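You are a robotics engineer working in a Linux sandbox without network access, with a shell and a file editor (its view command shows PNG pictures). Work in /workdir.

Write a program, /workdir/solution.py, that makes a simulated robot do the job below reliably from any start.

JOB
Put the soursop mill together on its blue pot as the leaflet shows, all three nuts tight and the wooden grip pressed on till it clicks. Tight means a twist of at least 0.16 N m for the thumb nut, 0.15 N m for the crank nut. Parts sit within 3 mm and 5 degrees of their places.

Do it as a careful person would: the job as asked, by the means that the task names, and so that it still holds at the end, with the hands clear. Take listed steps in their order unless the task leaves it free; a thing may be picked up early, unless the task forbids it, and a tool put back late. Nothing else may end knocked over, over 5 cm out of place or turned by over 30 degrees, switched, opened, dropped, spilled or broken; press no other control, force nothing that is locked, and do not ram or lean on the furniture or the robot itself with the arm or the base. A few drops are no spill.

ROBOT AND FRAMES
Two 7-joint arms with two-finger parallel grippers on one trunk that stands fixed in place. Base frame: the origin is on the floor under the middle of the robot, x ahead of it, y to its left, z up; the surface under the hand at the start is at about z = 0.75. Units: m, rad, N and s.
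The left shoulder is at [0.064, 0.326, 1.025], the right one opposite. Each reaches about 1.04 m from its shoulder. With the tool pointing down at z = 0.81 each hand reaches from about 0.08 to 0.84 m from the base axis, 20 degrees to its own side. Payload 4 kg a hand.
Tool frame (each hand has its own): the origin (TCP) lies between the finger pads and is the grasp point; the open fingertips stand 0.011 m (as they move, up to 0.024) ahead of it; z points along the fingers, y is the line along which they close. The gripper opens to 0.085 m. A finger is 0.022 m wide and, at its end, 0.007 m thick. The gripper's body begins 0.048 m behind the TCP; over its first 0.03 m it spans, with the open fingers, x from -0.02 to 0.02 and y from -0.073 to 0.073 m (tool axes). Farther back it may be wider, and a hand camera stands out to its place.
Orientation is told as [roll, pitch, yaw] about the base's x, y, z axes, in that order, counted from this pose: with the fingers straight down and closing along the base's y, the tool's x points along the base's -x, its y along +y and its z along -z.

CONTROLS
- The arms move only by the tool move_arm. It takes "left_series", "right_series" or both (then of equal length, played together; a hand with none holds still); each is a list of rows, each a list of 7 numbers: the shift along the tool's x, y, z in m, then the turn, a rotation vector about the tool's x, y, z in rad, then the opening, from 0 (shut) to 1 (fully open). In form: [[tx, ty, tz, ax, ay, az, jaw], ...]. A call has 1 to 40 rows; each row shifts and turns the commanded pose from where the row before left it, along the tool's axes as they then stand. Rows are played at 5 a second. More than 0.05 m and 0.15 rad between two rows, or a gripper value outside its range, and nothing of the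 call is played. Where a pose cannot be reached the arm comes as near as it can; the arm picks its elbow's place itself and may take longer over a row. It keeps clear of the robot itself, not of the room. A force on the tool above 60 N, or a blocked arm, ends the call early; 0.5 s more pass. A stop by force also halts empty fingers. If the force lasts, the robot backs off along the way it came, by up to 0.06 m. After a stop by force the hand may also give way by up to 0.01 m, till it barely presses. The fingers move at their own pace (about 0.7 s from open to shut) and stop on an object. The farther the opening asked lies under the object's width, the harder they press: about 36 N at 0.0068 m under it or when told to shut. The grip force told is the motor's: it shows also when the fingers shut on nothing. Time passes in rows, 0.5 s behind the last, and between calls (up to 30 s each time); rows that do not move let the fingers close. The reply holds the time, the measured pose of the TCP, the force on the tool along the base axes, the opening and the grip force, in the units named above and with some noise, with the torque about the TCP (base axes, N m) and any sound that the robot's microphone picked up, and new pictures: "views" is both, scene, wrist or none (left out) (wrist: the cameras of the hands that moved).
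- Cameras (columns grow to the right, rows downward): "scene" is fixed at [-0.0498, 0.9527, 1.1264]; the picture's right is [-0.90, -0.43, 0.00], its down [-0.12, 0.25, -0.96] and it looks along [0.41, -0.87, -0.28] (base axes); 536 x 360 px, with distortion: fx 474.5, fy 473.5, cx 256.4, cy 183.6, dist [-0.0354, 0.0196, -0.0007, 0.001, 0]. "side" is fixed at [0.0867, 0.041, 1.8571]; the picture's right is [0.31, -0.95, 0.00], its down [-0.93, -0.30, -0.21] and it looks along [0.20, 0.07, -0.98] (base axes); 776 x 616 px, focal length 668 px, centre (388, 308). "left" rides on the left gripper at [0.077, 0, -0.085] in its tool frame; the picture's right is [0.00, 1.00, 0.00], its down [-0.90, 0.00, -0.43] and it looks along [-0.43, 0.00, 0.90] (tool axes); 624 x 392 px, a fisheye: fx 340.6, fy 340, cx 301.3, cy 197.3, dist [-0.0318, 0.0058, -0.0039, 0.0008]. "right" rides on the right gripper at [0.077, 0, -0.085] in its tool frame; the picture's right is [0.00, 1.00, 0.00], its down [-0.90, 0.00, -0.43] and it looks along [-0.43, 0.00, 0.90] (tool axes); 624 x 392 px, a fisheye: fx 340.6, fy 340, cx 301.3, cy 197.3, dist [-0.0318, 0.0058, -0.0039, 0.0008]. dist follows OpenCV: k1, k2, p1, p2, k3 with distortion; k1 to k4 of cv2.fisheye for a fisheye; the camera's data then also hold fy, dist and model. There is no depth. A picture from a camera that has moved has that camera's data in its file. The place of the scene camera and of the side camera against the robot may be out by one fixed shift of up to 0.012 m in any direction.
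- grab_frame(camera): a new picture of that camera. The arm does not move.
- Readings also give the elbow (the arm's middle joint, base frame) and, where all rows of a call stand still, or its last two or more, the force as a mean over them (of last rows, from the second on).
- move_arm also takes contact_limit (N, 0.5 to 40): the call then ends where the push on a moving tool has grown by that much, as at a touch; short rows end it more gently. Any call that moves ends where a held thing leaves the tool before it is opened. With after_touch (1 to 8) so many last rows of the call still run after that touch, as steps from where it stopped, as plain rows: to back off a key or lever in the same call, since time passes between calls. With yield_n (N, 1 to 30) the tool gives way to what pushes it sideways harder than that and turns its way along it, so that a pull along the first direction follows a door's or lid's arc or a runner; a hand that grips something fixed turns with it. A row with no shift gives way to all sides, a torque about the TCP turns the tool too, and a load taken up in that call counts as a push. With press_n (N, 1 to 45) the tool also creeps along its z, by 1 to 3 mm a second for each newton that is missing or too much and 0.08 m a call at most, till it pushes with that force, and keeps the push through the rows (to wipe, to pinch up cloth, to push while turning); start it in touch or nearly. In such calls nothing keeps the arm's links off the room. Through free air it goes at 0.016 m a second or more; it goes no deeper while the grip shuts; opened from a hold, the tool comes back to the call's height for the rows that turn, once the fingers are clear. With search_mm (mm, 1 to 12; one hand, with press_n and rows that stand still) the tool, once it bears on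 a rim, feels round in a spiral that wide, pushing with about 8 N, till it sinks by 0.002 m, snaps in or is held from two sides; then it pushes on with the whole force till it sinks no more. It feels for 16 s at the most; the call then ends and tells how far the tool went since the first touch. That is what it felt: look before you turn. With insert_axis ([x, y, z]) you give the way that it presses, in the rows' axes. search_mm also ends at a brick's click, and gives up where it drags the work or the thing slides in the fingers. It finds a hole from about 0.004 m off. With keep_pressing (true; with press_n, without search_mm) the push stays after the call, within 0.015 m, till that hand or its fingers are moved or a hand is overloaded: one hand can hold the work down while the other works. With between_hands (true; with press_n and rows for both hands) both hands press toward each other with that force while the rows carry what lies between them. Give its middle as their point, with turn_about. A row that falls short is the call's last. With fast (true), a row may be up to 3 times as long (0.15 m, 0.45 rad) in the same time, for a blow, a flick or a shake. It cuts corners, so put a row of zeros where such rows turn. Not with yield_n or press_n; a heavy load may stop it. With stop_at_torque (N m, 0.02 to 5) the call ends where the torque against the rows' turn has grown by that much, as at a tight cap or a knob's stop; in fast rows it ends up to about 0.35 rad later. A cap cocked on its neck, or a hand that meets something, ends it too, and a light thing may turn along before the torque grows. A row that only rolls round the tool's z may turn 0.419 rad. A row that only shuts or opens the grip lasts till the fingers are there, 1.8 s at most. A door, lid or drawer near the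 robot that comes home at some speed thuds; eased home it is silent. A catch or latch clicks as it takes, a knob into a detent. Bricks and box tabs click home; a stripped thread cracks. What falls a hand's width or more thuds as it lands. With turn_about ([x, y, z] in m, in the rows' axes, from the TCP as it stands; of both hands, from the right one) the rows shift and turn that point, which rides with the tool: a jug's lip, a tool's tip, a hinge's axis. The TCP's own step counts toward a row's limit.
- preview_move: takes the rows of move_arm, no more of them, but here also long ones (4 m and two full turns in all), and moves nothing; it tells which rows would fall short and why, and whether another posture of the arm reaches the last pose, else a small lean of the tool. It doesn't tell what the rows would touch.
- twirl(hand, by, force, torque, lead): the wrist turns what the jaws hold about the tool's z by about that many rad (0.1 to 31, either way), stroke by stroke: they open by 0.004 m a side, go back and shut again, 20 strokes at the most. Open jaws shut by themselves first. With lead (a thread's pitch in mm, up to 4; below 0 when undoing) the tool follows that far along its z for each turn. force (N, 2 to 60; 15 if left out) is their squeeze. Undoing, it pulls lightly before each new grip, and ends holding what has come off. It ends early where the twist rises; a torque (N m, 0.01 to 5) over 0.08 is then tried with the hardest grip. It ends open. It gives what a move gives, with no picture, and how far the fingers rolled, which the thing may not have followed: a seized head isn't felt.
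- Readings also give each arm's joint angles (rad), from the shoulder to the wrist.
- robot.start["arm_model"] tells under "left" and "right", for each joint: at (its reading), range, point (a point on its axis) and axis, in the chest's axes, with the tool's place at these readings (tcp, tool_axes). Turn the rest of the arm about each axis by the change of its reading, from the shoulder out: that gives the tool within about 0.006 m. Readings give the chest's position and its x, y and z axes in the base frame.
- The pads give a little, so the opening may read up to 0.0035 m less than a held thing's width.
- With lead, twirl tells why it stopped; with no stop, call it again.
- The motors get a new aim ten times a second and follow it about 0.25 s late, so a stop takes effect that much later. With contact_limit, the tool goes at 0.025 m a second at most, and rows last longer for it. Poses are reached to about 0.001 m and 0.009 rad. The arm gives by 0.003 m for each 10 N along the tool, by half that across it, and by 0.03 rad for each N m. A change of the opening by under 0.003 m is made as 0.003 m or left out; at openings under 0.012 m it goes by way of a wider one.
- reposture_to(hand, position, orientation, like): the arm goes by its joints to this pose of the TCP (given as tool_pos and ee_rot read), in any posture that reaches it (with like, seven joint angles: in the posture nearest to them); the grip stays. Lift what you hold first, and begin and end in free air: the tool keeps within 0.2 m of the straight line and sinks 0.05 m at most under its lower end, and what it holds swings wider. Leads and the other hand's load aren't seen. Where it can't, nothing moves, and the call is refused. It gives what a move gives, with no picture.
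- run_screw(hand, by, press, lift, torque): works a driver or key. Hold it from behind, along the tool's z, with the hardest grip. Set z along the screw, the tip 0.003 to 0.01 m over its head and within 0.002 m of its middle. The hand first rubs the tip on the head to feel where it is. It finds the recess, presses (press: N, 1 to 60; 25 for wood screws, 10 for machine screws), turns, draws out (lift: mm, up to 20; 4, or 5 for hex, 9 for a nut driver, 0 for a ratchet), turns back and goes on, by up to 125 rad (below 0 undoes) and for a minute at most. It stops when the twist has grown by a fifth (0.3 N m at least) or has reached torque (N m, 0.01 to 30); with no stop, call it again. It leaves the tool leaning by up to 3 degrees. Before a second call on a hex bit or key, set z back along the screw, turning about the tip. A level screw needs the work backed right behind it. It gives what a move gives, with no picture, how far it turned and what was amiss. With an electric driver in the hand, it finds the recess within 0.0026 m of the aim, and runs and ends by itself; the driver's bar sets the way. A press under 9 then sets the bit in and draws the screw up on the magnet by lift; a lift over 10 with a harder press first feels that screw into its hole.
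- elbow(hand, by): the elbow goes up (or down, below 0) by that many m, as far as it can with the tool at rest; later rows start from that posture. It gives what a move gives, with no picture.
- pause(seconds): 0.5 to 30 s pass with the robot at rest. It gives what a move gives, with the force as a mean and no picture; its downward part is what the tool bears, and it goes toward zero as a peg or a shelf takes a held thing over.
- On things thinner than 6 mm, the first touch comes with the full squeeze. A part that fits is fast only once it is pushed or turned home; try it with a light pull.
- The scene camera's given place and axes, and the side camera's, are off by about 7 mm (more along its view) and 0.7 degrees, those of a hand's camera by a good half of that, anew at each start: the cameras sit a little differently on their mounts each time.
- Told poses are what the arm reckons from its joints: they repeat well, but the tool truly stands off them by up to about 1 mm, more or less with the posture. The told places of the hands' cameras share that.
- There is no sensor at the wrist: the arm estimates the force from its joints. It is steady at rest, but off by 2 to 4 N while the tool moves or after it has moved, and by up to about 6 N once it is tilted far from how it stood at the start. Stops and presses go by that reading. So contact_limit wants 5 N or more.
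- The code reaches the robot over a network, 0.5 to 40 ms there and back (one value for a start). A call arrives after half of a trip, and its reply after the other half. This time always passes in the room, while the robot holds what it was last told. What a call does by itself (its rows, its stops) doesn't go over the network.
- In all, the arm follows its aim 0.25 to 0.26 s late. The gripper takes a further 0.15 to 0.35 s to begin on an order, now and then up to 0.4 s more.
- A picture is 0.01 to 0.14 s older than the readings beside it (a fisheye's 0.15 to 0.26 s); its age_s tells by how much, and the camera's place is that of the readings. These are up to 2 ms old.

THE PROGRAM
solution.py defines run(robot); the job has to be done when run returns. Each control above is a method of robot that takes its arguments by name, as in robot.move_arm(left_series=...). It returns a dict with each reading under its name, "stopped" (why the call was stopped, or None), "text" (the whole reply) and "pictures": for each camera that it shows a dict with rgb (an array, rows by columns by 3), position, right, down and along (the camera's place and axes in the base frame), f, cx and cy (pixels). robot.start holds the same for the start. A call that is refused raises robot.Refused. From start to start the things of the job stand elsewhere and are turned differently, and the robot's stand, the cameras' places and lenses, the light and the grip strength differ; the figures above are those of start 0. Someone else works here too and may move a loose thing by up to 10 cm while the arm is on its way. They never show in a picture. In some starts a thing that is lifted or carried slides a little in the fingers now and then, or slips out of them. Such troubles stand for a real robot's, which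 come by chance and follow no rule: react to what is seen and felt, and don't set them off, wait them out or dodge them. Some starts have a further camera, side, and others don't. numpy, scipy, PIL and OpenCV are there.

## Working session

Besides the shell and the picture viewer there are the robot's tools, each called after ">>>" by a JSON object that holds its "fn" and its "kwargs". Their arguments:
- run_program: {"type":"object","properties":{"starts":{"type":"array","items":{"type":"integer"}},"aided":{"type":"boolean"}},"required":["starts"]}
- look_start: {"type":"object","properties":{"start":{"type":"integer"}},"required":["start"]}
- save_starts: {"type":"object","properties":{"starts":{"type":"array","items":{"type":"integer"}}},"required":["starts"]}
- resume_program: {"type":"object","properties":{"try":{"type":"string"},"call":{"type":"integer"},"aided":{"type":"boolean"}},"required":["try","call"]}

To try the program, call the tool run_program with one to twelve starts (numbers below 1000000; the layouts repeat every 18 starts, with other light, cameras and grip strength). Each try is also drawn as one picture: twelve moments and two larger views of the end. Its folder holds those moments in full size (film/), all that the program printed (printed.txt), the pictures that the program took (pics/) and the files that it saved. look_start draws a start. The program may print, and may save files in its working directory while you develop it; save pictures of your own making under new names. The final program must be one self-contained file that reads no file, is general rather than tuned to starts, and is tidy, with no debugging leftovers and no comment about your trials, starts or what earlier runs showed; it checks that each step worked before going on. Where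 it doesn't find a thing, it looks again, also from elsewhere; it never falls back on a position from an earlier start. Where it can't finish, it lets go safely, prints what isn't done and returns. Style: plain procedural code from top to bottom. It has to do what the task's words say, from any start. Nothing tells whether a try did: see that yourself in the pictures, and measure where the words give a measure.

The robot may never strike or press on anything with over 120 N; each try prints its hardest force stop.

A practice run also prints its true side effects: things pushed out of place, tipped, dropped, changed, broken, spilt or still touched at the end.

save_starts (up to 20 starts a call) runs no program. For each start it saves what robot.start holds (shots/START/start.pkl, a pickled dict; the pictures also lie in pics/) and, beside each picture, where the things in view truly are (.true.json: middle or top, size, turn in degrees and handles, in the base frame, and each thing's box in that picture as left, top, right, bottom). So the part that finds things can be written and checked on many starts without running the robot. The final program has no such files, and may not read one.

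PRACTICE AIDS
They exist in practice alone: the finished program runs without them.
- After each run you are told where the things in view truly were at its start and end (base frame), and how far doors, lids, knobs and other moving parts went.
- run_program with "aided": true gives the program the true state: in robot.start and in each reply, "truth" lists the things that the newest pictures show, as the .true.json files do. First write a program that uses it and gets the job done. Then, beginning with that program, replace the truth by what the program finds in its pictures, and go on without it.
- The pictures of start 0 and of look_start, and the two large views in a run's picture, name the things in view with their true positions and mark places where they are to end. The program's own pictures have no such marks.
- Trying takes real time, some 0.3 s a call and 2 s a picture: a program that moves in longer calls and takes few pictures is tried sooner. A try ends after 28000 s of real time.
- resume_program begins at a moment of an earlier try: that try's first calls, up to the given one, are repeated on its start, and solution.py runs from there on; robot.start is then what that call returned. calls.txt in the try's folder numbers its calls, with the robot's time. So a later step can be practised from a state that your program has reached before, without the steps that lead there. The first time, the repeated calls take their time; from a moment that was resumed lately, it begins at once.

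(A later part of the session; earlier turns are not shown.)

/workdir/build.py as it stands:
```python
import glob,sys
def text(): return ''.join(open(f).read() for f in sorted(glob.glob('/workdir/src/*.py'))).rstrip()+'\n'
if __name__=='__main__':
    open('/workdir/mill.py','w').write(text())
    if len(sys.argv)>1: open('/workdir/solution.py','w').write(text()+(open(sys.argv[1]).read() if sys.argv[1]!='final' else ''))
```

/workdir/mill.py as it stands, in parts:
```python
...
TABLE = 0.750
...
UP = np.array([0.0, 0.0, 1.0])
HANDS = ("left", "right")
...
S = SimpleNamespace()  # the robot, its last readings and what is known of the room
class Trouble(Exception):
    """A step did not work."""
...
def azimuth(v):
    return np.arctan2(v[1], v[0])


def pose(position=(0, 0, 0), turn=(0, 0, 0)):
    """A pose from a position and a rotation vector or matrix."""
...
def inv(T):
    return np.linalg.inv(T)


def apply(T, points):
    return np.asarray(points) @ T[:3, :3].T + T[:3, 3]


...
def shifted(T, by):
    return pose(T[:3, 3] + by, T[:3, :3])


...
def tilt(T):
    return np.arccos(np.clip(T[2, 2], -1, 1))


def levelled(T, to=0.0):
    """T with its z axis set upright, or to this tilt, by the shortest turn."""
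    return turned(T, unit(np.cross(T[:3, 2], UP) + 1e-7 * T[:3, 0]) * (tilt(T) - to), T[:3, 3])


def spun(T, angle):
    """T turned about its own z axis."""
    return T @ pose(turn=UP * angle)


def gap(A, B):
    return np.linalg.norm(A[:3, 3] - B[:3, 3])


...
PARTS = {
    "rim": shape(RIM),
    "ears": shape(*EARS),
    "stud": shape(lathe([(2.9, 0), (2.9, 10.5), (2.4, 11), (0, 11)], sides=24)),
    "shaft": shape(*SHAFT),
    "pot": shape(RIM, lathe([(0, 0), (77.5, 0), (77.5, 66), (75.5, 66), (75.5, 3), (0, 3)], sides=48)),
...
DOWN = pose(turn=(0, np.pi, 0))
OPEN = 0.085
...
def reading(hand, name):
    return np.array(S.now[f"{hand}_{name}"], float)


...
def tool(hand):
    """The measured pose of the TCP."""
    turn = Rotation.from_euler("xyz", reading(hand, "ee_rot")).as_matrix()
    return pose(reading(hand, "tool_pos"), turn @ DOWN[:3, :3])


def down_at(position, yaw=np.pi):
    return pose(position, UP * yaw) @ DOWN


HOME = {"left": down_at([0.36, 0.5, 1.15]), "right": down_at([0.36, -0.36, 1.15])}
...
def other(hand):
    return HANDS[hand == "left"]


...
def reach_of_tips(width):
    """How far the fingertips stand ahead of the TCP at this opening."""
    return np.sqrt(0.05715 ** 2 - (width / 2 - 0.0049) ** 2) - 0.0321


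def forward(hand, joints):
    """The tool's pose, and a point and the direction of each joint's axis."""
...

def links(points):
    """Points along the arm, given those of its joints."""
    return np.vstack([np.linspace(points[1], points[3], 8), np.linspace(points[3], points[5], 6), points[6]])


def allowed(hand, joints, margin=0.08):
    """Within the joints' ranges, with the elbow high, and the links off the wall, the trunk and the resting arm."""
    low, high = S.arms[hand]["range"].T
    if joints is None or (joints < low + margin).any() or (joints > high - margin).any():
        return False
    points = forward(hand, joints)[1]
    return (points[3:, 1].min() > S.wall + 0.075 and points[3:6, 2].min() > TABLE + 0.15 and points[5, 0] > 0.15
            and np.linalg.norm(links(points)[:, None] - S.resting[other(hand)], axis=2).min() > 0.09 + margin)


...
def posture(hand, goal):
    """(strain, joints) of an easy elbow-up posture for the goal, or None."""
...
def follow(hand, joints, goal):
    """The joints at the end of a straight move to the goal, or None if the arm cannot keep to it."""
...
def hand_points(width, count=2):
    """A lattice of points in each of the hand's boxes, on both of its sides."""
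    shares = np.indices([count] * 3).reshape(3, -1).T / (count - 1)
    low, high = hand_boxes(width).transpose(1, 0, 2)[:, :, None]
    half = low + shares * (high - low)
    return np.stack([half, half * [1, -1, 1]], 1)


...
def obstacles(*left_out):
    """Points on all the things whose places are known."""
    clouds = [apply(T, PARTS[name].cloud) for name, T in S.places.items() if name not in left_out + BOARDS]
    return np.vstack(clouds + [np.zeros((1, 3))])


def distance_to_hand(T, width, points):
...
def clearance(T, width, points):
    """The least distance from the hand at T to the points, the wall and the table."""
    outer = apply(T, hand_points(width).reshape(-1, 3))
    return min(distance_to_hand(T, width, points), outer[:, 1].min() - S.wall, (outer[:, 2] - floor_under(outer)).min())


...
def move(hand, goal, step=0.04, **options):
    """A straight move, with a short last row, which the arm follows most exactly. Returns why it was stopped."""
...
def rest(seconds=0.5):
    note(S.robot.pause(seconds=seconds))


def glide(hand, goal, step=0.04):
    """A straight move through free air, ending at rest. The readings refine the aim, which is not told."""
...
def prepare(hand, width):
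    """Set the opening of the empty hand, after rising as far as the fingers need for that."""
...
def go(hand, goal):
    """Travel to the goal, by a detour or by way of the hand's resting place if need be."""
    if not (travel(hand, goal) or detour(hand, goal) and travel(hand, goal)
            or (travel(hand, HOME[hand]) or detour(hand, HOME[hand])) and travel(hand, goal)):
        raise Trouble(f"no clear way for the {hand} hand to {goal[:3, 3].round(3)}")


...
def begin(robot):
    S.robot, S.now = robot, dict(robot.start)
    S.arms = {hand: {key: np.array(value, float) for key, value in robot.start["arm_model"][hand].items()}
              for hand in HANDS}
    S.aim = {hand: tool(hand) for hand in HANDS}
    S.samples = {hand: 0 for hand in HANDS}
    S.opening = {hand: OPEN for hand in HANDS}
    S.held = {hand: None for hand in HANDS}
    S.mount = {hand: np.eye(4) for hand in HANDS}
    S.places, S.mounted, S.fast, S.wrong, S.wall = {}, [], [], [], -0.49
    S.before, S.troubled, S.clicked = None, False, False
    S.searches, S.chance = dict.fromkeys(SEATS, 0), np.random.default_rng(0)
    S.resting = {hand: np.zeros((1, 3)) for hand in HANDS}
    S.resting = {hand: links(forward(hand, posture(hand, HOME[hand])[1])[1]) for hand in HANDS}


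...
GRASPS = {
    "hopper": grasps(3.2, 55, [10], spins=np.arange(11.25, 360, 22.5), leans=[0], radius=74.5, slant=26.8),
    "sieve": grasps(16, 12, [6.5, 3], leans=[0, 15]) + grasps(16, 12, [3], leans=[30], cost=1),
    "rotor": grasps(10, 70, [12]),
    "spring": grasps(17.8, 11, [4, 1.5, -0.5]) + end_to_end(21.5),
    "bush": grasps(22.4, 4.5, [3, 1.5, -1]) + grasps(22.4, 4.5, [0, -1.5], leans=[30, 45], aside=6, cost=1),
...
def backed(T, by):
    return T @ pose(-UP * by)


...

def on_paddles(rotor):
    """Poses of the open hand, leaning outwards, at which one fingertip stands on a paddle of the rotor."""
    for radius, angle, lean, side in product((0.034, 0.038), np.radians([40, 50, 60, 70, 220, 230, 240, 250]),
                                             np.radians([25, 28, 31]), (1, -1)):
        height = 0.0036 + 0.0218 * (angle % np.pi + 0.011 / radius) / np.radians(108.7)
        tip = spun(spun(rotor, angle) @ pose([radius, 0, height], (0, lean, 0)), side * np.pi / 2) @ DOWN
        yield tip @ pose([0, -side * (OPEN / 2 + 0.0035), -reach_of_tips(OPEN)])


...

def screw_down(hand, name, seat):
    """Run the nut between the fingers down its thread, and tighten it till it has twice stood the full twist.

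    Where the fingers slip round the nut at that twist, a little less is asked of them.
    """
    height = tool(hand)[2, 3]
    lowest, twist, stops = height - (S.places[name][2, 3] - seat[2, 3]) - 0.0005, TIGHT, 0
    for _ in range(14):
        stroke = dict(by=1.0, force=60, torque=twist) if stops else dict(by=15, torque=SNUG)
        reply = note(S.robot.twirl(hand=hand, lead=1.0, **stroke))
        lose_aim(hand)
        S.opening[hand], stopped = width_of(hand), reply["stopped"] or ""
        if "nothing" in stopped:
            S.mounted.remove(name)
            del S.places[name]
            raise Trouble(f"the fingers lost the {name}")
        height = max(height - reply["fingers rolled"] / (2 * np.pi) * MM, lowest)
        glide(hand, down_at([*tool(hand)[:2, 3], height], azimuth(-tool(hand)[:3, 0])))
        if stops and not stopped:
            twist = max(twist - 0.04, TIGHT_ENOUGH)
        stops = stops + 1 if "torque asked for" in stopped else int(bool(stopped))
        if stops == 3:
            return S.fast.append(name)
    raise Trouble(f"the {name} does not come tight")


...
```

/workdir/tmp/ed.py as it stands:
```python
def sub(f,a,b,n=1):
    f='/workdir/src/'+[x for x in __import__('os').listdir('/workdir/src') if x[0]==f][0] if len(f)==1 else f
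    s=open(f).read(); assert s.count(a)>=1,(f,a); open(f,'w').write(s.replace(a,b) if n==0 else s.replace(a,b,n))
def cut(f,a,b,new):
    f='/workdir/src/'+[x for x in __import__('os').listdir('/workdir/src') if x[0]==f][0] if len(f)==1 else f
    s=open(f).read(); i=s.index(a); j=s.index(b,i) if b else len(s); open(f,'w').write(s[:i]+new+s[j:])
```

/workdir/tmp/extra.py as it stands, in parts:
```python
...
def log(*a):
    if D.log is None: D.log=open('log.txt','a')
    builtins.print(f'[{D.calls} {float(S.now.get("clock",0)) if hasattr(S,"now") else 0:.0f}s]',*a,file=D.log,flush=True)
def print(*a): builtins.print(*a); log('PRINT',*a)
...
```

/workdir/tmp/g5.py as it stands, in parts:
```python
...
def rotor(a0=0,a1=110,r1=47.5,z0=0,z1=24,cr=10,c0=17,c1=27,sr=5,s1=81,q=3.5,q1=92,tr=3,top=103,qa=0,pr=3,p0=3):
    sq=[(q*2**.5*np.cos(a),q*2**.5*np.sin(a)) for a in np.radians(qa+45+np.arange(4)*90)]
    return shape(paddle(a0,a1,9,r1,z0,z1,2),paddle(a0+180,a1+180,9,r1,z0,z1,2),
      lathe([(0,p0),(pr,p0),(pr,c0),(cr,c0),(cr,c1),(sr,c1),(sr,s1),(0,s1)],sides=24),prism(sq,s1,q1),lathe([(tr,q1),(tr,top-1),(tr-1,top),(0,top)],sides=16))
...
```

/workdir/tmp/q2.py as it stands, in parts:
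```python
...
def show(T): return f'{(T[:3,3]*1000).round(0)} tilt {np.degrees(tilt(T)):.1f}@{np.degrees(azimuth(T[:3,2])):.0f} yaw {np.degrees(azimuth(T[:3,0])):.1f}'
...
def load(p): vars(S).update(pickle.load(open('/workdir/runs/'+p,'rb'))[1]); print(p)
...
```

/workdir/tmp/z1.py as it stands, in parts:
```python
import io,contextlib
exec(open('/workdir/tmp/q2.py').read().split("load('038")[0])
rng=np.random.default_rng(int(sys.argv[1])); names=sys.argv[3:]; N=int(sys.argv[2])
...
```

```bash
cd /workdir && cat tmp/tn.py; for s in 71 79 81 86 87 89 98; do echo "== $s"; awk '/CHECKPOINT .*first_thumb/{p=1} /CHECKPOINT .*_crank /{p=0} p' runs/040_start$s/log.txt | grep -E "twirl|NUT|PRINT" | sed -e "s/twirl {'hand': //" -e "s/'lead': 1.0, //" -e "s/the twist at the wrist rose to the torque asked for/TQ/g" -e "s/fingers rolled: //" -e "s/ \/ stopped.*//" -e "s/'force': 60, //" | grep -v "'by': 15, 'torque': 0.1} |  |"| cut -c1-150 | head -60; done 2>&1 | head -5; python3 tmp/tn.py 040 | cut -c1-260 | head -60
```

```text
import sys,glob,pickle,re,numpy as np
def stream(f):
    with open(f,'rb') as h:
        while True:
            try: yield pickle.load(h)
            except EOFError: return
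for run in sorted(glob.glob('/workdir/runs/'+sys.argv[1]+'*')):
    L=[(int(re.match(r'\[(\d+)',l).group(1)),l) for l in open(run+'/log.txt') if '] twirl' in l]
    groups=[]
    for c,l in L:
        if groups and c-groups[-1][-1][0]<6: groups[-1].append((c,l))
        else: groups.append([(c,l)])
    if not groups: continue
    V=[(r['id'][1],r['truth']) for r in stream(run+'/views.pkl')]
    for g in groups:
        hand='left' if "'left'" in g[0][1] else 'right'
        before=[v for v in V if v[0]<g[0][0]][-1]; after=[v for v in V if v[0]>g[-1][0]][:3]
        if not after: continue
        def get(tr,name,near=None):
            c=[t for t in tr or [] if t['name']==name and t['centre'][2]>0.83]
            if near is not None: c=[t for t in c if np.hypot(*(np.array(t['centre'])-near)[:2])<0.02]
            return max(c,key=lambda t:t['centre'][2]) if c else None
        nm='thumb nut' if get(before[1],'crank nut') is None else 'crank nut'; par='mill hopper' if nm=='thumb nut' else 'red paddle rotor'
        n0,p0=get(before[1],nm),get(before[1],par)
        if not n0 or not p0: continue
        for a in after:
            n1,p1=get(a[1],nm,n0['centre']),get(a[1],par)
            if n1 and p1:
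                d=((n0['yaw']-p0['yaw'])-(n1['yaw']-p1['yaw'])+180)%360-180
                rolled=[float(re.search(r'rolled: ([-\d.]+)',l).group(1)) for c,l in g]
                print(run.split('/')[-1],nm,f'turned 2160{d:+.0f}',f'rolled 2160{np.degrees(sum(rolled[:3]))-2160:+.0f} then',np.degrees(rolled[3:]).round(),'hop',p1['yaw']-p0['yaw']); break
== 71
[500 851s] NUT first thumb nut start base -103 [639.  36.] z 886 F [ 1.   0.2 -0.5] Fo [-2.3  0.  -0.8]
[502 912s] NUT first thumb nut tq 0.1 rolled 859 None N+139 base -103 [639.  36.] z 884 F [ 1.5 -0.8 -0.6] Fo [-1.7  0.  -0.5]
[506 975s] NUT first thumb nut tq 0.1 rolled 770 None N-171 base -103 [639.  35.] z 881 F [ 0.7 -0.2 -1.5] Fo [-2.2  0.4  0.2]
[509 977s] 'left', 'by': 15, 'torque': 0.1} | TQ | 8.919 / strokes: 5
040_start71 thumb nut turned 2160+6 rolled 2160-20 then [57.  1.  2.  2.] hop 0.0
040_start71 thumb nut turned 2160+56 rolled 2160-19 then [35.  2.] hop 0.0
040_start79 thumb nut turned 2160+9 rolled 2160-19 then [ 2.  1.  2.  1. 57.  2. 30.] hop 0.0
040_start79 thumb nut turned 2160+89 rolled 2160+2 then [ 2. 26. 57.  2.  2.  1. 57.  1. 57.  0.  1.  1.] hop -3.0
040_start79 crank nut turned 2160+47 rolled 2160-20 then [ 2.  2.  2. 17.  2.  2.] hop -3.0
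040_start81 thumb nut turned 2160+12 rolled 2160-21 then [2. 1. 2. 1. 2. 1. 0.] hop -1.0
040_start81 thumb nut turned 2160+97 rolled 2160-14 then [ 2.  2. 17. 17.  1.  7.  2.] hop 0.0
040_start81 crank nut turned 2160+33 rolled 2160-10 then [2. 2. 2. 8. 8.] hop -6.0
040_start86 thumb nut turned 2160+11 rolled 2160-15 then [ 1. 21.  2.  1. 57.  1.  1.] hop -1.0
040_start86 thumb nut turned 2160+91 rolled 2160+2 then [45.  1.  1.  2.  2.  1.  2.] hop 0.0
040_start86 crank nut turned 2160+33 rolled 2160+11 then [ 2.  2.  2. 32.  2.  2.] hop -6.0
040_start87 thumb nut turned 2160+14 rolled 2160-19 then [ 1.  1.  1.  1. 36.  0.  0.] hop -1.0
040_start87 thumb nut turned 2160+89 rolled 2160+16 then [2. 1. 1. 2. 1. 1. 2.] hop -1.0
040_start87 crank nut turned 2160+33 rolled 2160-9 then [2. 2. 2. 7. 2. 2.] hop -8.0
040_start89 thumb nut turned 2160+10 rolled 2160-19 then [29.  1.] hop -1.0
040_start89 thumb nut turned 2160+70 rolled 2160+8 then [57.  0.  1.  2.] hop 0.0
040_start89 crank nut turned 2160+30 rolled 2160-19 then [17.  2.] hop -7.0
040_start98 thumb nut turned 2160+14 rolled 2160-36 then [1. 2. 1. 2. 2. 0. 0.] hop 1.0
040_start98 thumb nut turned 2160+102 rolled 2160-2 then [ 2. 16.  2.  1. 16.  1.  0.] hop 0.0
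040_start98 crank nut turned 2160+33 rolled 2160+1 then [ 1.  2.  2. 23.  2.  2.] hop -14.0
```

```bash
cd /workdir && grep -n -E "FENCE|HELD|STRADDLE|TURN|PRINT|DETOUR|REFUSED|reposture|fit bar" runs/041_start99/log.txt | awk -F'[][]' '$2+0>790' | cut -c1-220 | head -60; for s in 92; do grep -E "fit (bar|ears)" runs/041_start$s/log.txt | sed -e 's/.*fit //' | awk '{print}' | cut -c1-150| head -24; done
```

```text
207:[798 1725s]   fit bar [792, 795, 798] [354.5  62.3 865.3] tilt 0.0@79 yaw 21.5 d [ 0.1 -0.1 -0. ] m [0.52 0.41 0.52] 
212:[809 1752s]   fit bar [803, 806, 809] [354.   62.6 865.9] tilt 0.0@72 yaw 21.5 d [ 0.1 -0.1  0.5] m [0.53 0.59 0.46] 
225:[852 1827s]   fit bar [846, 849, 852] [354.2  62.6 865.8] tilt 0.0@72 yaw 21.4 d [ 0.  -0.1  0.3] m [0.53 0.5  0.43] 
231:[861 1841s]   fit bar [855, 858, 861] [353.8  62.5 865.8] tilt 0.0@73 yaw 21.5 d [ 0.1 -0.1  0.3] m [0.45 0.57 0.48] 
243:[892 1892s] FENCE
245:[911 1921s] HELD [343.  142.7 815.8] [342.3 142.6 808.4] [ 1.2 -1.6 13.8]
246:[911 1921s] STRADDLE
253:[937 2165s] PRINT Trouble: the left hand fell short of [0.35 0.07 1.12].
256:[944 2174s] PRINT Trouble: the left hand fell short of [0.35 0.07 1.21].
259:[948 2177s] PRINT Trouble: the left hand fell short of [0.35 0.06 1.17].
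262:[952 2181s] PRINT Trouble: the left hand fell short of [0.35 0.06 1.17].
265:[956 2185s] PRINT Trouble: the left hand fell short of [0.35 0.06 1.17].
268:[960 2189s] PRINT Trouble: the left hand fell short of [0.35 0.06 1.17].
271:[964 2193s] PRINT Trouble: the left hand fell short of [0.35 0.06 1.17].
274:[968 2197s] PRINT Trouble: the left hand fell short of [0.35 0.06 1.17].
276:[972 2201s] PRINT Trouble: the left hand fell short of [0.35 0.06 1.17].
277:[974 2203s] REFUSED reposture_to it found no way there; nothing moved
278:[974 2203s] REFUSED reposture_to it found no way there; nothing moved
279:[974 2203s] REFUSED reposture_to it found no way there; nothing moved
280:[974 2203s] REFUSED reposture_to it found no way there; nothing moved
281:[974 2203s] REFUSED reposture_to it found no way there; nothing moved
282:[974 2203s] REFUSED reposture_to it found no way there; nothing moved
283:[974 2203s] REFUSED reposture_to it found no way there; nothing moved
284:[974 2203s] REFUSED reposture_to it found no way there; nothing moved
285:[974 2203s] REFUSED reposture_to it found no way there; nothing moved
286:[974 2203s] REFUSED reposture_to it found no way there; nothing moved
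287:[974 2203s] REFUSED reposture_to it found no way there; nothing moved
288:[974 2203s] REFUSED reposture_to it found no way there; nothing moved
289:[975 2203s] reposture_to {'hand': 'right'} | stopped (right hand): the arm was blocked; the commanded pose is now the measured one | the right forearm leant on something, up to 39 N / stops so far: 1 / stopped (right
290:[975 2211s] PRINT Trouble: the right arm met something: stopped (right hand): the arm was blocked; the commanded pose is now the measured one.
291:[975 2211s] PRINT Not done: crank nut, grip.
ears [150, 153, 156] [588.   34.2 800.3] tilt 0.0@-162 yaw -105.0 d [-0.  -0.2  0. ] m [0.39 0.48 0.46] 
ears [159, 162, 165] [587.9  34.2 800.3] tilt 0.0@-157 yaw 75.0 d [-0.  -0.2 -0. ] m [0.47 0.5  0.35] 
ears [203, 206, 209] [587.9  34.  800.2] tilt 0.0@-160 yaw 75.0 d [-0.1 -0.3 -0.1] m [0.49 0.5  0.35] 
ears [215, 218, 221] [588.1  34.6 800.3] tilt 0.0@-161 yaw 74.9 d [-0.  -0.3  0. ] m [0.48 0.47 0.4 ] 
ears [261, 264, 267] [588.2  34.6 800.3] tilt 0.0@-152 yaw 74.9 d [ 0.  -0.2  0.1] m [0.43 0.46 0.45] 
ears [270, 273, 276] [588.3  34.4 800.1] tilt 0.0@-150 yaw 74.8 d [-0.1 -0.3 -0. ] m [0.47 0.5  0.38] 
ears [312, 315, 318] [588.   34.5 800.1] tilt 0.0@-154 yaw 74.8 d [ 0.  -0.2  0. ] m [0.43 0.49 0.4 ] 
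ears [321, 324, 327] [588.1  34.7 800.1] tilt 0.0@-153 yaw 74.9 d [-0.  -0.3  0. ] m [0.44 0.49 0.49] 
ears [365, 368, 371] [588.   34.6 800.1] tilt 0.0@-153 yaw 74.8 d [ 0.  -0.2  0. ] m [0.47 0.5  0.45] 
ears [374, 377, 380] [588.1  34.8 800. ] tilt 0.1@-149 yaw 74.9 d [-0.  -0.2  0. ] m [0.47 0.51 0.5 ] 
ears [374, 377, 380] [588.1  34.8 799.9] tilt 0.1@-138 yaw 74.9 d [-0.  -0.1 -0.1] m [0.5  0.49 0.52] 
bar [393] [ 415.7 -262.2  767.4] tilt 0.1@-88 yaw 89.7 d [ 0.5 -0.5 -0.1] m [0.59] 
bar [420, 423, 426] [588.5  34.8 865.6] tilt 0.0@-132 yaw 74.8 d [ 0.3 -0.1  0.3] m [0.65 0.67 0.69] 
ears [420, 423, 426] [588.   34.7 799.9] tilt 0.1@-135 yaw 74.9 d [-0.3 -0.4 -0.1] m [0.22 0.23 0.36] 
bar [431, 434, 437] [588.5  34.6 865.7] tilt 0.0@-84 yaw 74.9 d [-0.3  0.1  0.3] m [0.6  0.6  0.63] 
bar [517, 520, 523] [529.2 102.5 865.5] tilt 0.0@150 yaw 104.7 d [-0.1 -0.   0.1] m [0.13 0.11 0.06] 
bar [646, 649, 652] [529.2 102.5 865.6] tilt 0.0@147 yaw 108.4 d [-0.1 -0.   0. ] m [0.07 0.12 0.15] 
bar [800, 803, 806] [529.4 102.4 865.6] tilt 0.0@140 yaw 94.5 d [-0.1  0.   0. ] m [0.06 0.12 0.16] 
bar [818, 821, 824] [529.4 102.1 865.7] tilt 0.0@128 yaw 105.2 d [-0.1  0.   0. ] m [0.16 0.1  0.05] 
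bar [931, 934, 937] [529.5 102.3 865.7] tilt 0.0@132 yaw 120.9 d [-0.1  0.   0. ] m [0.07 0.1  0.15] 
bar [949, 952, 955] [528.8 102.  866.2] tilt 0.1@178 yaw 169.8 d [ 0.  -0.6  0.5] m [0.51 0.52 0.53] 
bar [967, 970, 973] [528.8 102.1 866.3] tilt 0.0@-173 yaw 169.9 d [ 0.  -0.6  0.5] m [0.47 0.52 0.52] 
bar [987, 990, 993] [528.8 102.  866.3] tilt 0.0@-159 yaw 169.7 d [ 0.  -0.6  0.5] m [0.51 0.52 0.51] 
bar [1005, 1008, 1011] [528.7 101.9 866.1] tilt 0.0@-77 yaw 169.8 d [-0.  -0.7  0.3] m [0.49 0.53 0.53] 
```

```bash
cd /workdir && cat > tmp/m1.py <<'E'
import glob,re,numpy as np
for nm in('ears','bar'):
    L=[]
    for f in glob.glob('/workdir/runs/0[34][1789]*/log.txt'):
        for l in open(f):
            m=re.search(r'fit '+nm+r' .* m \[([^\]]*)\]',l)
            if m: L.append((np.mean([float(x) for x in m.group(1).split()]),f.split('/')[-2],l.split(']')[0]))
    L.sort(); print(nm,len(L),np.percentile([x[0] for x in L],[1,2,5,10,50]).round(2)); print([(round(a,2),b,c) for a,b,c in L[:40]])
E
python3 tmp/m1.py; cat src/i_grasp.py
```

```text
ears 450 [0.23 0.26 0.3  0.36 0.45]
[(np.float64(0.21), '037_start58', '[321 553s'), (np.float64(0.22), '038_start80', '[419 692s'), (np.float64(0.23), '037_start58', '[414 665s'), (np.float64(0.23), '038_start55', '[168 303s'), (np.float64(0.23), '039_start73', '[471 809s'), (np.float64(0.23), '041_start96', '[462 778s'), (np.float64(0.23), '039_start98', '[426 733s'), (np.float64(0.25), '038_start84', '[428 708s'), (np.float64(0.26), '039_start89', '[424 723s'), (np.float64(0.26), '041_start91', '[470 796s'), (np.float64(0.26), '041_start93', '[430 714s'), (np.float64(0.26), '041_start94', '[486 826s'), (np.float64(0.27), '038_start71', '[498 804s'), (np.float64(0.27), '039_start86', '[488 813s'), (np.float64(0.27), '041_start92',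 '[426 716s'), (np.float64(0.28), '038_start81', '[457 744s'), (np.float64(0.28), '039_start85', '[508 836s'), (np.float64(0.28), '041_start101', '[711 1214s'), (np.float64(0.28), '041_start102', '[427 705s'), (np.float64(0.29), '039_start82', '[511 857s'), (np.float64(0.29), '041_start99', '[524 882s'), (np.float64(0.3), '038_start70', '[426 702s'), (np.float64(0.3), '041_start95', '[425 706s'), (np.float64(0.3), '038_start54', '[419 689s'), (np.float64(0.3), '038_start56', '[465 750s'), (np.float64(0.31), '039_start79', '[425 736s'), (np.float64(0.31), '039_start87', '[613 1026s'), (np.float64(0.31), '038_start75', '[503 806s'), (np.float64(0.32), '038_start70', '[318 530s'), (np.float64(0.33), '038_start70', '[223 384s'), (np.float64(0.33), '039_start77', '[427 729s'), (np.float64(0.33), '041_start97', '[425 729s'), (np.float64(0.33), '038_start68', '[425 698s'), (np.float64(0.33), '038_start70', '[267 452s'), (np.float64(0.33), '038_start69', '[889 1444s'), (np.float64(0.34), '038_start76', '[514 844s'), (np.float64(0.34), '039_start83', '[424 714s'), (np.float64(0.34), '041_start100', '[465 782s'), (np.float64(0.35), '038_start70', '[327 543s'), (np.float64(0.35), '041_start90', '[422 695s')]
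bar 527 [0.27 0.42 0.43 0.44 0.52]
[(np.float64(0.1), '041_start92', '[523 1111s'), (np.float64(0.1), '041_start92', '[824 1632s'), (np.float64(0.11), '041_start92', '[937 1802s'), (np.float64(0.11), '041_start92', '[652 1340s'), (np.float64(0.11), '041_start92', '[806 1601s'), (np.float64(0.22), '039_start83', '[1078 2545s'), (np.float64(0.41), '041_start101', '[1166 2548s'), (np.float64(0.41), '041_start101', '[1100 2444s'), (np.float64(0.41), '041_start102', '[629 1455s'), (np.float64(0.42), '039_start73', '[808 1724s'), (np.float64(0.42), '039_start87', '[886 2013s'), (np.float64(0.42), '041_start101', '[1133 2496s'), (np.float64(0.42), '038_start70', '[1334 2580s'), (np.float64(0.42), '039_start87', '[677 1303s'), (np.float64(0.42), '039_start87', '[971 2162s'), (np.float64(0.42), '038_start70', '[1438 2938s'), (np.float64(0.42), '041_start101', '[1089 2427s'), (np.float64(0.42), '041_start101', '[1111 2461s'), (np.float64(0.42), '041_start101', '[1144 2513s'), (np.float64(0.42), '041_start91', '[730 1596s'), (np.float64(0.43), '039_start83', '[545 1126s'), (np.float64(0.43), '039_start87', '[794 1672s'), (np.float64(0.43), '039_start87', '[937 2102s'), (np.float64(0.43), '041_start101', '[1155 2530s'), (np.float64(0.43), '041_start91', '[925 2099s'), (np.float64(0.43), '041_start96', '[762 1857s'), (np.float64(0.43), '038_start70', '[1343 2597s'), (np.float64(0.43), '039_start83', '[1036 2477s'), (np.float64(0.43), '039_start86', '[853 1954s'), (np.float64(0.43), '041_start102', '[711 1590s'), (np.float64(0.43), '041_start102', '[883 1829s'), (np.float64(0.43), '041_start101', '[979 2053s'), (np.float64(0.43), '038_start70', '[1480 3006s'), (np.float64(0.43), '038_start84', '[755 1776s'), (np.float64(0.43), '041_start101', '[1122 2479s'), (np.float64(0.43), '041_start102',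 '[1020 2031s'), (np.float64(0.43), '041_start102', '[1031 2051s'), (np.float64(0.43), '041_start102', '[1053 2087s'), (np.float64(0.43), '041_start91', '[870 2011s'), (np.float64(0.43), '041_start95', '[872 2038s')]
# ---------------------------------------------------------------- taking and letting go

def grasps(width, z, depths, x=0.0, spins=range(0, 360, 15), leans=range(0, 91, 15), radius=0.0, slant=0.0, aside=0.0, cost=0.0):
    """Ways to close the fingers on a point of a part (mm, degrees), with the tips a depth beyond it and so far aside."""
    found = []
    for spin in np.radians(spins):
        point = pose([x * MM, 0, z * MM], UP * spin) @ pose([0, radius * MM, 0], [-np.radians(slant), 0, 0]) @ DOWN
        for lean in np.radians(sorted({*leans, *-np.array(leans)})):
            for depth in depths:
                G = point @ pose(turn=(0, lean, 0)) @ pose([np.sign(lean) * aside * MM, 0, depth * MM - reach_of_tips(width * MM)])
                found.append(SimpleNamespace(pose=G, width=width * MM, cost=cost + 0.1 * (depths[0] - depth)))
    return found


def end_to_end(length):
    """Ways to take a round part that lies on its side by its two ends."""
    return [grasp for slant in (90, -90) for grasp in grasps(length, length / 2, [7, 4, 1], leans=[0], slant=slant, cost=2)]


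GRASPS = {
    "hopper": grasps(3.2, 55, [10], spins=np.arange(11.25, 360, 22.5), leans=[0], radius=74.5, slant=26.8),
    "sieve": grasps(16, 12, [6.5, 3], leans=[0, 15]) + grasps(16, 12, [3], leans=[30], cost=1),
    "rotor": grasps(10, 70, [12]),
    "spring": grasps(17.8, 11, [4, 1.5, -0.5]) + end_to_end(21.5),
    "bush": grasps(22.4, 4.5, [3, 1.5, -1]) + grasps(22.4, 4.5, [0, -1.5], leans=[30, 45], aside=6, cost=1),
    "bar": [grasp for x in (0, -25, 25, -45, 45, -70, 70)
            for grasp in grasps(23.7, 3, [2.5, 1.2, 0, -1.5], x, [0, 180], [0, 15, 30], cost=3 * bool(x) + abs(x) / 50)],
    "first thumb nut": grasps(25, 10.7, [5.5, 3.5, 1]) + grasps(25, 10.7, [3.5, 1, -1.5], leans=[120, 135, 150])
    + grasps(25, 10.7, [1, -1.5], leans=[120, 135], aside=-7),
    "crank": [grasp for x in (10, 22, 34) for grasp in grasps(20.8, 6, [4.5, 2, 0], x, [0, 180], [0, 15, 30, 105, 120], cost=x / 50)]
    + [grasp for slant in (90, -90) for grasp in grasps(12, 6, [5, 2], 25, [0, 180], [0, 15], slant=slant)]
    + grasps(8, 23, [2, 0.5], PIN / MM, [90, 270], [45, 60], cost=1),
    "crank nut": grasps(28.6, 9, [5, 3, 1], leans=range(0, 151, 15)) + grasps(28.6, 9, [1, -1], leans=[120, 135], aside=-5),
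    "grip": grasps(26.8, 31, [8, 5, 2]) + end_to_end(42),
}
GRASPS["second thumb nut"] = GRASPS["first thumb nut"]


def backed(T, by):
    return T @ pose(-UP * by)


def opening_for(name, T, grasp, points):
    """The widest opening, up to 10 mm a side, at which the fingers fit round the part at T, or None."""
    goal = T @ grasp.pose
    if clearance(goal, grasp.width, np.zeros((1, 3))) < 1.0 * MM:
        return None
    own = apply(T, PARTS[name].cloud)
    for room in (0.02, 0.013, 0.008):
        width = min(grasp.width + room, OPEN)
        if all(clearance(backed(goal, by), width, points) > 1.0 * MM
               and distance_to_hand(backed(goal, by), width, np.r_[own, points]) > 2 * MM for by in (0, 0.02, 0.04, 0.07)):
            if distance_to_hand(goal, grasp.width, points) > 2 * MM:
                return width
    return None


def best_goal(hand, name, grasp, width, goals, rise, margin=0.0):
    """Of the (cost, pose) goals for a held part, the one that the hand reaches best; None if there is none."""
    points, best, back = obstacles(name), (np.inf, None), inv(grasp)
    for cost, goal in sorted(((c + 0.3 * abs(azimuth((T @ back)[:3, 0])), T) for c, T in goals), key=lambda g: g[0]):
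        T = goal @ back
        if best[0] < cost + 0.3:
            break
        if in_reach(hand, T) and min(clearance(shifted(T, UP * up), width + 0.008, points) for up in (0.002 - margin, 0.02, 0.05)) > margin:
            high = posture(hand, shifted(T, UP * rise))
            if high and cost + high[0] < best[0] and follow(hand, high[1], T) is not None:
                best = (cost + high[0], goal)
    return best[1]


def plan_pick(hand, name, goals, rise, most_lean):
    """(grasp, opening) by which the hand can take the part and also bring it to one of the goals, or None.

    At the goal the hand may lean by most_lean degrees.
    """
    T, points, best = S.places[name], obstacles(name), None
    options = []
    for grasp in GRASPS[name] if goals else ():
        here, lean = T @ grasp.pose, np.pi - tilt(goals[0][1] @ grasp.pose)
        if lean < np.radians(most_lean + 1) and here[2, 2] < -0.45 and in_reach(hand, here):
            options.append((grasp.cost + 2 * lean + 0.5 * (np.pi - tilt(here)) + 0.15 * abs(azimuth(here[:3, 0])), grasp))
    for cost, grasp in sorted(options, key=lambda option: option[0]):
        if best and best[0] <= cost + 0.1:
            break
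        opening = opening_for(name, T, grasp, points)
        high = opening and posture(hand, backed(T @ grasp.pose, 0.06))
        if not high or follow(hand, high[1], T @ grasp.pose) is None:
            continue
        cost += 0.5 * high[0] + 40 * (grasp.width + 0.02 - opening)
        if (best is None or cost < best[0]) and best_goal(hand, name, inv(grasp.pose), grasp.width, goals, rise, 1.5 * MM) is not None:
            best = (cost, grasp, opening)
    return best and best[1:]


def can_stand(hand, name, T):
    """Whether the hand reaches the part, which lies on its side at T, in a way by which it can stand it up."""
    ways = [T @ grasp.pose for grasp in GRASPS[name] if grasp.pose[2, 2] < -0.49 and grasp.pose[2, 0] > 0]
    return bool(ways) and posture(hand, backed(min(ways, key=lambda way: way[2, 2]), 0.06)) is not None


def free_places(name, hands, T):
    """(cost, pose)s, 3 mm up, at which the part can be put down tilted as at T, with room around it, for these hands."""
    part, points = PARTS[name], obstacles(name)
    outline = (part.cloud - part.middle) @ T[:3, :3].T
    radii = np.linalg.norm(outline[:, :2], axis=1)
    radius, foot = radii.max(), radii[outline[:, 2] < outline[:, 2].min() + 0.011].max()
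    cells = cells_at(TABLE)[::6, ::6][ndimage.distance_transform_edt(S.table)[::6, ::6] * CELL > foot + 0.03]
    cells[:, 2] = floor_under(cells, foot + 0.012)
    low, tall = (cKDTree(points[(points[:, 2] > z) & (points[:, 2] < 0.95), :2]).query(cells[:, :2])[0] - radius
                 for z in (0, TABLE + 0.055))
    room = np.minimum(np.minimum(low, tall / 2), (cells[:, 1] - S.wall) / 3.5)
    away = np.linalg.norm((cells - apply(T, part.middle))[:, :2], axis=1)
    costs = 2 * away + 2 * (away < 0.05) * (tilt(T) > 1) - 30 * np.minimum(room, 0.065)
    for hand in hands:
        costs += 15 * np.maximum(np.abs(np.linalg.norm(cells[:, :2] - shoulder(hand)[:2], axis=1) - 0.47) - 0.08, 0)
    costs += 20 * np.maximum(0.42 - cells[:, 0], 0) * (tilt(T) > 0.5)
    costs[(room < 0.02) | (cells[:, 2] != floor_under(cells, -foot - 0.006))] = np.inf
    places = []
    while len(places) < 60 and np.isfinite(costs).any():
        cost, cell = costs.min(), cells[costs.argmin()]
        for spin in np.arange(12) * np.pi / 6:
            place = pose(cell + UP * (0.003 - outline[:, 2].min()), UP * spin) @ pose(turn=T[:3, :3]) @ pose(-part.middle)
            awkward = tilt(T) > 1 and not any(can_stand(hand, name, place) for hand in hands)
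            places.append((cost + 5 * awkward - 2 * place[:2, 2] @ unit(EASY[:2] - cell[:2]), place))
        costs[np.linalg.norm(cells - cell, axis=1) < 0.07] = np.inf
    return places


def seen_in_hand(name, start, view, slides=(0,)):
    """How the view shows the part to sit in the fingers, how well that fits, and how many pixels it is from start."""
    own = SimpleNamespace(**{**vars(view), "pose": inv(view.tool) @ view.pose})
    slack = [0.0005 + 0.003 * abs(view.tool[2, 0]), 0.0005, 0.003, 0.01, 0.05 if PARTS[name].radius > 0.035 else 0.01, 0.01]
    found = [fit(name, shifted(start, UP * slide), [own], slack, (8, 6, 4, 3, 2, 1.5, 1, 1), about=inv(start)[:3, 3])
             for slide in slides]
    seen = max(found, key=lambda T: match(name, T, [own]) + 0.05 * (T is found[0]))
    here, there = (project(own, apply(T, PARTS[name].cloud)) for T in (seen, start))
    return seen, match(name, seen, [own]), np.linalg.norm(here - there, axis=1).max()


def inspect(hand, view):
    """Allow for a slide of the held part since it was last seen; returns whether it still sits well."""
    load = S.held[hand]
    seen, score, pixels = seen_in_hand(load.name, load.seen, view, (0, 0.004, 0.008))
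    if pixels > 4:
        load.pose, load.seen = seen @ inv(load.seen) @ load.pose, seen
    return score > 0.25 and pixels < 25


def take(hand, name, grasp, opening):
    """Close the fingers on the part and lift it."""
    park(other(hand))
    prepare(hand, opening)
    T = S.places[name]
    goal = T @ grasp.pose
    back = next((by for by in (0.04, 0.055, 0.07) if way_is_clear(hand, [backed(goal, by)])), 0.085)
    go(hand, backed(goal, back))
    views = painted_out([look(hand)], name)
    seen = fit(name, T, views, [0.004, 0.004, 0.0002, 0.003, 0.003, 0.01], (6, 4, 3, 2, 1.5, 1))
    if gap(seen, T) > (0.003 if tilt(T) < 1 else 0.005) or match(name, seen, views) < 0.2:
        raise Trouble(f"the {name} is no longer where it was")
    glide(hand, backed(goal, 0.022))
    if move(hand, goal, 0.004, contact_limit=8) and gap(tool(hand), goal) > 0.0015:
        raise Trouble(f"the fingers met something at the {name}")
    width = set_opening(hand, 0)
    if abs(width - grasp.width) > min(3 * MM, 0.7 * grasp.width):
        raise Trouble(f"the fingers missed the {name}")
    held = inv(tool(hand)) @ S.places.pop(name)
    held[1, 3] = inv(grasp.pose)[1, 3]
    S.held[hand] = SimpleNamespace(name=name, pose=held, width=width, seen=seen_in_hand(name, held, look(hand))[0])
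    below = obstacles()
    below = below[np.linalg.norm(below[:, :2] - T[:2, 3], axis=1) < PARTS[name].radius]
    rise = max(0.05, below[:, 2].max(initial=0) - T[2, 3] + 0.02)
    play(hand, [shifted(goal, UP * up) for up in (0.002, 0.005, 0.01, 0.016)])
    glide(hand, shifted(goal, UP * rise), 0.02)


def carrying(hand, T):
    """The tool's pose at which the held part is at T."""
    return T @ inv(S.held[hand].pose)


def lower(hand, goal, step=0.0015, limit=6):
    """Bring the held part down until it bears; returns how far above the goal that is."""
    move(hand, carrying(hand, shifted(goal, -UP * 0.002)), step, contact_limit=limit)
    return (tool(hand) @ S.held[hand].pose)[2, 3] - goal[2, 3]


def let_go(hand, room=0.01):
    """Open the fingers a little and draw them back."""
    S.held[hand] = None
    set_opening(hand, width_of(hand) + room)
    move(hand, backed(S.aim[hand], 0.01), 0.005)
    move(hand, backed(S.aim[hand], 0.04), 0.02)
    rest()
    if gap(tool(hand), S.aim[hand]) > 0.003:
        lose_aim(hand)


def set_down(hand, places):
    """Put the held part down at one of the free places."""
    load = S.held[hand]
    goal = best_goal(hand, load.name, load.pose, load.width, places, 0.05)
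    if goal is None:
        raise Trouble(f"no place to set the {load.name} down")
    go(hand, carrying(hand, shifted(goal, UP * 0.05)))
    inspect(hand, look(hand))
    glide(hand, carrying(hand, shifted(goal, UP * 0.016)), 0.015)
    lower(hand, shifted(goal, -UP * 0.008), 0.002)
    S.places[load.name] = shifted(goal, -UP * 0.003)
    let_go(hand)


def rearrange(hand, name):
    """Put the part where the hand can take it well, as near upright as it can be brought; else move a neighbour."""
    for thing in [name] + neighbours(name, 0.04):
        T = S.places[thing]
        tilts = [0] + [to for to in (0.3, 1.15) if tilt(T) > to + 0.6] + [min(tilt(T), np.pi / 2)]
        attitudes = [T] if thing == "rotor" and tilt(T) < 1 else [levelled(T, to) for to in tilts]
        if "nut" in thing and tilt(T) > 2:
            attitudes += [spun(attitudes[-1], angle) for angle in range(1, 6)]
        for carrier in (hand, other(hand)):
            for attitude in attitudes:
                places = free_places(thing, {hand, carrier}, attitude)
                plan = plan_pick(carrier, thing, places, 0.05, 60)
                if plan:
                    take(carrier, thing, *plan)
                    return set_down(carrier, places)
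    raise Trouble(f"there is no way to take the {name}")


def fetch(hand, name, goals, rise):
    """Take the part in a way that suits its goals. One that is tipped, hemmed in or too far is put elsewhere first."""
    for _ in range(5):
        locate(hand, name)
        upright = tilt(S.places[name]) < np.radians({"sieve": 25, "rotor": 50, "bar": 30, "crank": 12}.get(name, 8))
        if upright and name not in ("sieve", "rotor", "bar", "crank"):
            S.places[name] = levelled(S.places[name])
        plan = upright and plan_pick(hand, name, goals, rise, 0 if "thumb nut" in name else 30)
        if plan:
            return take(hand, name, *plan)
        rearrange(hand, name)
    raise Trouble(f"the {name} could not be taken upright")


def stand_up(name):
    """Stand up a round part that lies on its side, before anything sets it rolling; returns whether it stood."""
    if name not in S.places or tilt(S.places[name]) > 1:
        locate("right", name)
    if tilt(S.places[name]) < 1:
        return True
    rearrange("right", name)
    return False
```

```bash
cd /workdir && cat > tmp/e1.py <<'E'
from ed import *
cut('j','def on_paddles(rotor):','def screw_down(','''def on_paddles():
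    """Poses of the open hand, leaning outwards, at which one fingertip stands on a paddle of the rotor."""
    for radius, angle, lean, side in product((0.034, 0.038), np.radians([40, 50, 60, 70, 220, 230, 240, 250]),
                                             np.radians([25, 28, 31]), (1, -1)):
        height = 0.0036 + 0.0218 * (angle % np.pi + 0.011 / radius) / np.radians(108.7)
        tip = spun(spun(levelled(S.places["rotor"]), angle) @ pose([radius, 0, height], (0, lean, 0)), side * np.pi / 2) @ DOWN
        yield tip @ pose([0, -side * (OPEN / 2 + 0.0035), -reach_of_tips(OPEN)])


def on_bar(nut):
    """Poses of the shut hand, leaning outwards, at which its tips stand on the half of the bar away from the nut."""
    bar = spun(levelled(S.places["bar"]), np.pi * (apply(inv(S.places["bar"]), nut)[0] > 0))
    for lean, turn in product(np.radians([14, 20, 26]), np.radians([90, 135, 180, 225, 270])):
        yield backed(spun(bar @ pose([0.042, 0, 0.006], (0, lean, 0)), turn) @ DOWN, reach_of_tips(0))


def plan_hold(name):
    """(hand, pose, opening) by which one hand can bear on what the nut would take along, and leave the other room."""
    nut = apply(S.places[name], UP * 0.005)
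    borne, holds, width = ("rotor", [*on_paddles()], OPEN) if name == "crank nut" else ("bar", [*on_bar(nut)], 0.0)
    turning = down_at(nut + UP * reach_of_tips(GRASPS[name][0].width))
    swept = np.vstack([apply(spun(turning, a), hand_points(0.044, 4).reshape(-1, 3)) for a in np.radians(range(0, 360, 10))])
    points = np.r_[obstacles(borne), apply(S.places["rotor"], PARTS["shaft"].cloud)] if borne == "rotor" else obstacles(
        borne, "spring", "bush")
    for hand in HANDS if name == "second thumb nut" else HANDS[::-1]:
        turner, options = posture(other(hand), turning), []
        for T in holds if turner else ():
            room = min(distance_to_hand(T, width, swept), *(clearance(backed(T, by), width, points) for by in (0, 0.02, 0.04)))
            before = room > 0.002 and posture(hand, backed(T, 0.08))
            if before and follow(hand, before[1], T) is not None:
                apart = cKDTree(links(hand, before[1])).query(links(other(hand), turner[1]))[0].min()
                options += [(0.003 * before[0] - room, T, apart, room)] * (apart > 0.0)
        if options:
            return hand, min(options, key=lambda option: option[0])[1], width, options
    raise Trouble(f"the {borne} cannot be held")


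def bear_down(hand, T, width):
    """Press the fingertips on what lies under them at this pose, so that it cannot turn."""
    prepare(hand, width)
    go(hand, backed(T, 0.08))
    glide(hand, backed(T, 0.03), 0.015)
    if move(hand, shifted(backed(T, 0.004), UP * 0.003), 0.004, contact_limit=8) and gap(tool(hand), T) > 0.011:
        raise Trouble(f"the {hand} fingers met something on the mill")
    rest()
    free = reading(hand, "wrist_force")[2]
    move(hand, shifted(T, -UP * 0.007), 0.001, contact_limit=6)
    for _ in range(9):
        rest()
        if reading(hand, "wrist_force")[2] - free > 11:
            return
        move(hand, shifted(S.aim[hand], -UP * 0.002), 0.001)
        if tool(hand)[2, 3] < T[2, 3] - 0.012:
            break
    raise Trouble(f"the {hand} fingers found no hold on the mill")


def lift_off(hand):
    """Take the fingertips off what they bear on, and out of the mill."""
    move(hand, shifted(tool(hand), UP * 0.004), 0.002)
    move(hand, backed(S.aim[hand], 0.08), 0.015)
    rest()


''')
sub('f','''def links(points):
    """Points along the arm, given those of its joints."""
    return''','''def links(hand, joints):
    """Points along the arm."""
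    points = forward(hand, joints)[1]
    return''')
sub('f','''    points = forward(hand, joints)[1]
    return (points[3:, 1].min() > S.wall + 0.075 and points[3:6, 2].min() > TABLE + 0.15 and points[5, 0] > 0.15
            and np.linalg.norm(links(points)[:, None] - S.resting[other(hand)], axis=2).min() > 0.09 + margin)''','''    points = links(hand, joints)
    return (points[7:, 1].min() > S.wall + 0.075 and points[7:14, 2].min() > TABLE + 0.15 and points[13, 0] > 0.15
            and np.linalg.norm(points[:, None] - S.resting[other(hand)], axis=2).min() > 0.09 + margin)''')
sub('f','links(forward(hand, posture(hand, HOME[hand])[1])[1])','links(hand, posture(hand, HOME[hand])[1])')
E
cp -r src tmp/src_041; cat tmp/ed.py; PYTHONPATH=tmp python3 tmp/e1.py; python3 build.py; sed -n 1,25p tmp/q2.py; python3 - <<'E'
import pickle,numpy as np,glob
np.set_printoptions(precision=3,suppress=True)
c,st=pickle.load(open('/workdir/runs/041_start99/cp_end.pkl','rb')) if 0 else (0,0)
import sys; sys.path.insert(0,'/workdir')
from mill import *
st=pickle.load(open('/workdir/runs/041_start99/cp_end.pkl','rb'))[1]
print(st['arms']['left']['point'], st['arms']['left']['tcp'])
E
```

```text
def sub(f,a,b,n=1):
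    f='/workdir/src/'+[x for x in __import__('os').listdir('/workdir/src') if x[0]==f][0] if len(f)==1 else f
    s=open(f).read(); assert s.count(a)>=1,(f,a); open(f,'w').write(s.replace(a,b) if n==0 else s.replace(a,b,n))
def cut(f,a,b,new):
    f='/workdir/src/'+[x for x in __import__('os').listdir('/workdir/src') if x[0]==f][0] if len(f)==1 else f
    s=open(f).read(); i=s.index(a); j=s.index(b,i) if b else len(s); open(f,'w').write(s[:i]+new+s[j:])
import sys,glob,json,pickle,collections,time; sys.path.insert(0,'/workdir')
from mill import *
import mill
def show(T): return f'{(T[:3,3]*1000).round(0)} tilt {np.degrees(tilt(T)):.1f}@{np.degrees(azimuth(T[:3,2])):.0f} yaw {np.degrees(azimuth(T[:3,0])):.1f}'
def take(h,n,g,o): print('  take',h,n,round(np.degrees(np.pi-tilt(g.pose)))); S.held[h]=SimpleNamespace(name=n,pose=inv(g.pose),width=g.width); S.places.pop(n)
def set_down(h,places):
    l=S.held[h]; goal=best_goal(h,l.name,l.pose,l.width,places,0.05); S.places[l.name]=shifted(goal,-UP*0.003); S.held[h]=None; print('  down',show(goal))
mill.take,mill.set_down,mill.locate=take,set_down,lambda h,n:0
def load(p): vars(S).update(pickle.load(open('/workdir/runs/'+p,'rb'))[1]); print(p)
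def get(hand,n):
    t=time.time(); seat=seat_of(n)
    try: fetch(hand,n,ways_to_sit(n,seat),rise_for(n,seat)+0.002)
    except Trouble as e: print(e)
    print('  time',round(time.time()-t))
load('038_start55/cp_179_hopper.pkl'); rearrange('left','hopper'); get('left','hopper')
load('038_start70/cp_591_crank.pkl'); get('right','crank')
load('038_start70/cp_763_crank.pkl'); get('right','crank')
load('038_start80/cp_841_crank_nut.pkl'); get('right','crank nut')
for a in (0,2,4):
  load('038_start80/cp_841_crank_nut.pkl'); S.places['crank nut']=pose(S.places['crank nut'][:3,3]+UP*0.0195,UP*a)@pose(turn=(0,np.radians(170),0)); get('right','crank nut')
  load('034_start62/cp_583_first_thumb_nut.pkl'); n='first thumb nut'; S.places[n]=pose([0.36,0.476,0.774],UP*a)@pose(turn=(0,np.radians(179.9),0)); get('left',n)
[[ 0.06   0.33  -0.128]
 [ 0.06   0.335  0.   ]
 [ 0.124  0.339  0.201]
 [ 0.184  0.331  0.402]
 [ 0.35   0.206  0.383]
 [ 0.437  0.145  0.373]
 [ 0.437  0.145  0.206]] [0.437 0.145 0.064]
```

```bash
cd /workdir && cat > tmp/h1.py <<'E'
exec(open('/workdir/tmp/q2.py').read().split("load('038")[0])
def last_cp(run,tag):
    L=sorted(glob.glob(f'/workdir/runs/{run}/cp_*_{tag}.pkl'),key=lambda f:int(f.split('cp_')[1].split('_')[0]))
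    return L[-1] if L else None
for s in (90,91,93,94,95,96,97,99,100):
    for n in ('first thumb nut','second thumb nut','crank nut'):
        f=last_cp(f'041_start{s}',n.replace(' ','_'))
        vars(S).update(pickle.load(open(f,'rb'))[1])
        if n not in S.mounted: print('nm');continue
        t=time.time()
        try:
            h,T,w,opts=plan_hold(n)
            o=min(opts,key=lambda o:o[0])
            print(s,n[:6],show(S.places['bar']).split('tilt')[0],f"yaw {np.degrees(azimuth(S.places['bar'][:3,0])):.0f}",h,f'lean {np.degrees(np.pi-tilt(T)):.0f} toolx {np.degrees(azimuth(T[:3,0])):.0f} apart {o[2]:.3f} room {o[3]*1000:.1f} n {len(opts)} aparts {min(x[2] for x in opts):.3f}..{max(x[2] for x in opts):.3f} t {time.time()-t:.1f}')
        except Trouble as e: print(s,n,e)
E
python3 tmp/h1.py
```

```text
Traceback (most recent call last):
  File "/workdir/tmp/h1.py", line 12, in <module>
    h,T,w,opts=plan_hold(n)
               ~~~~~~~~~^^^
  File "/workdir/mill.py", line 1714, in plan_hold
    options += [(0.003 * before[0] - room, T, apart, room)] * (apart > 0.0)
               ~~~~~~~~~~~~~~~~~~~~~~~~~~~~~~~~~~~~~~~~~~~~~^~~~~~~~~~~~~~~
TypeError: can't multiply sequence by non-int of type 'numpy.bool'
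```

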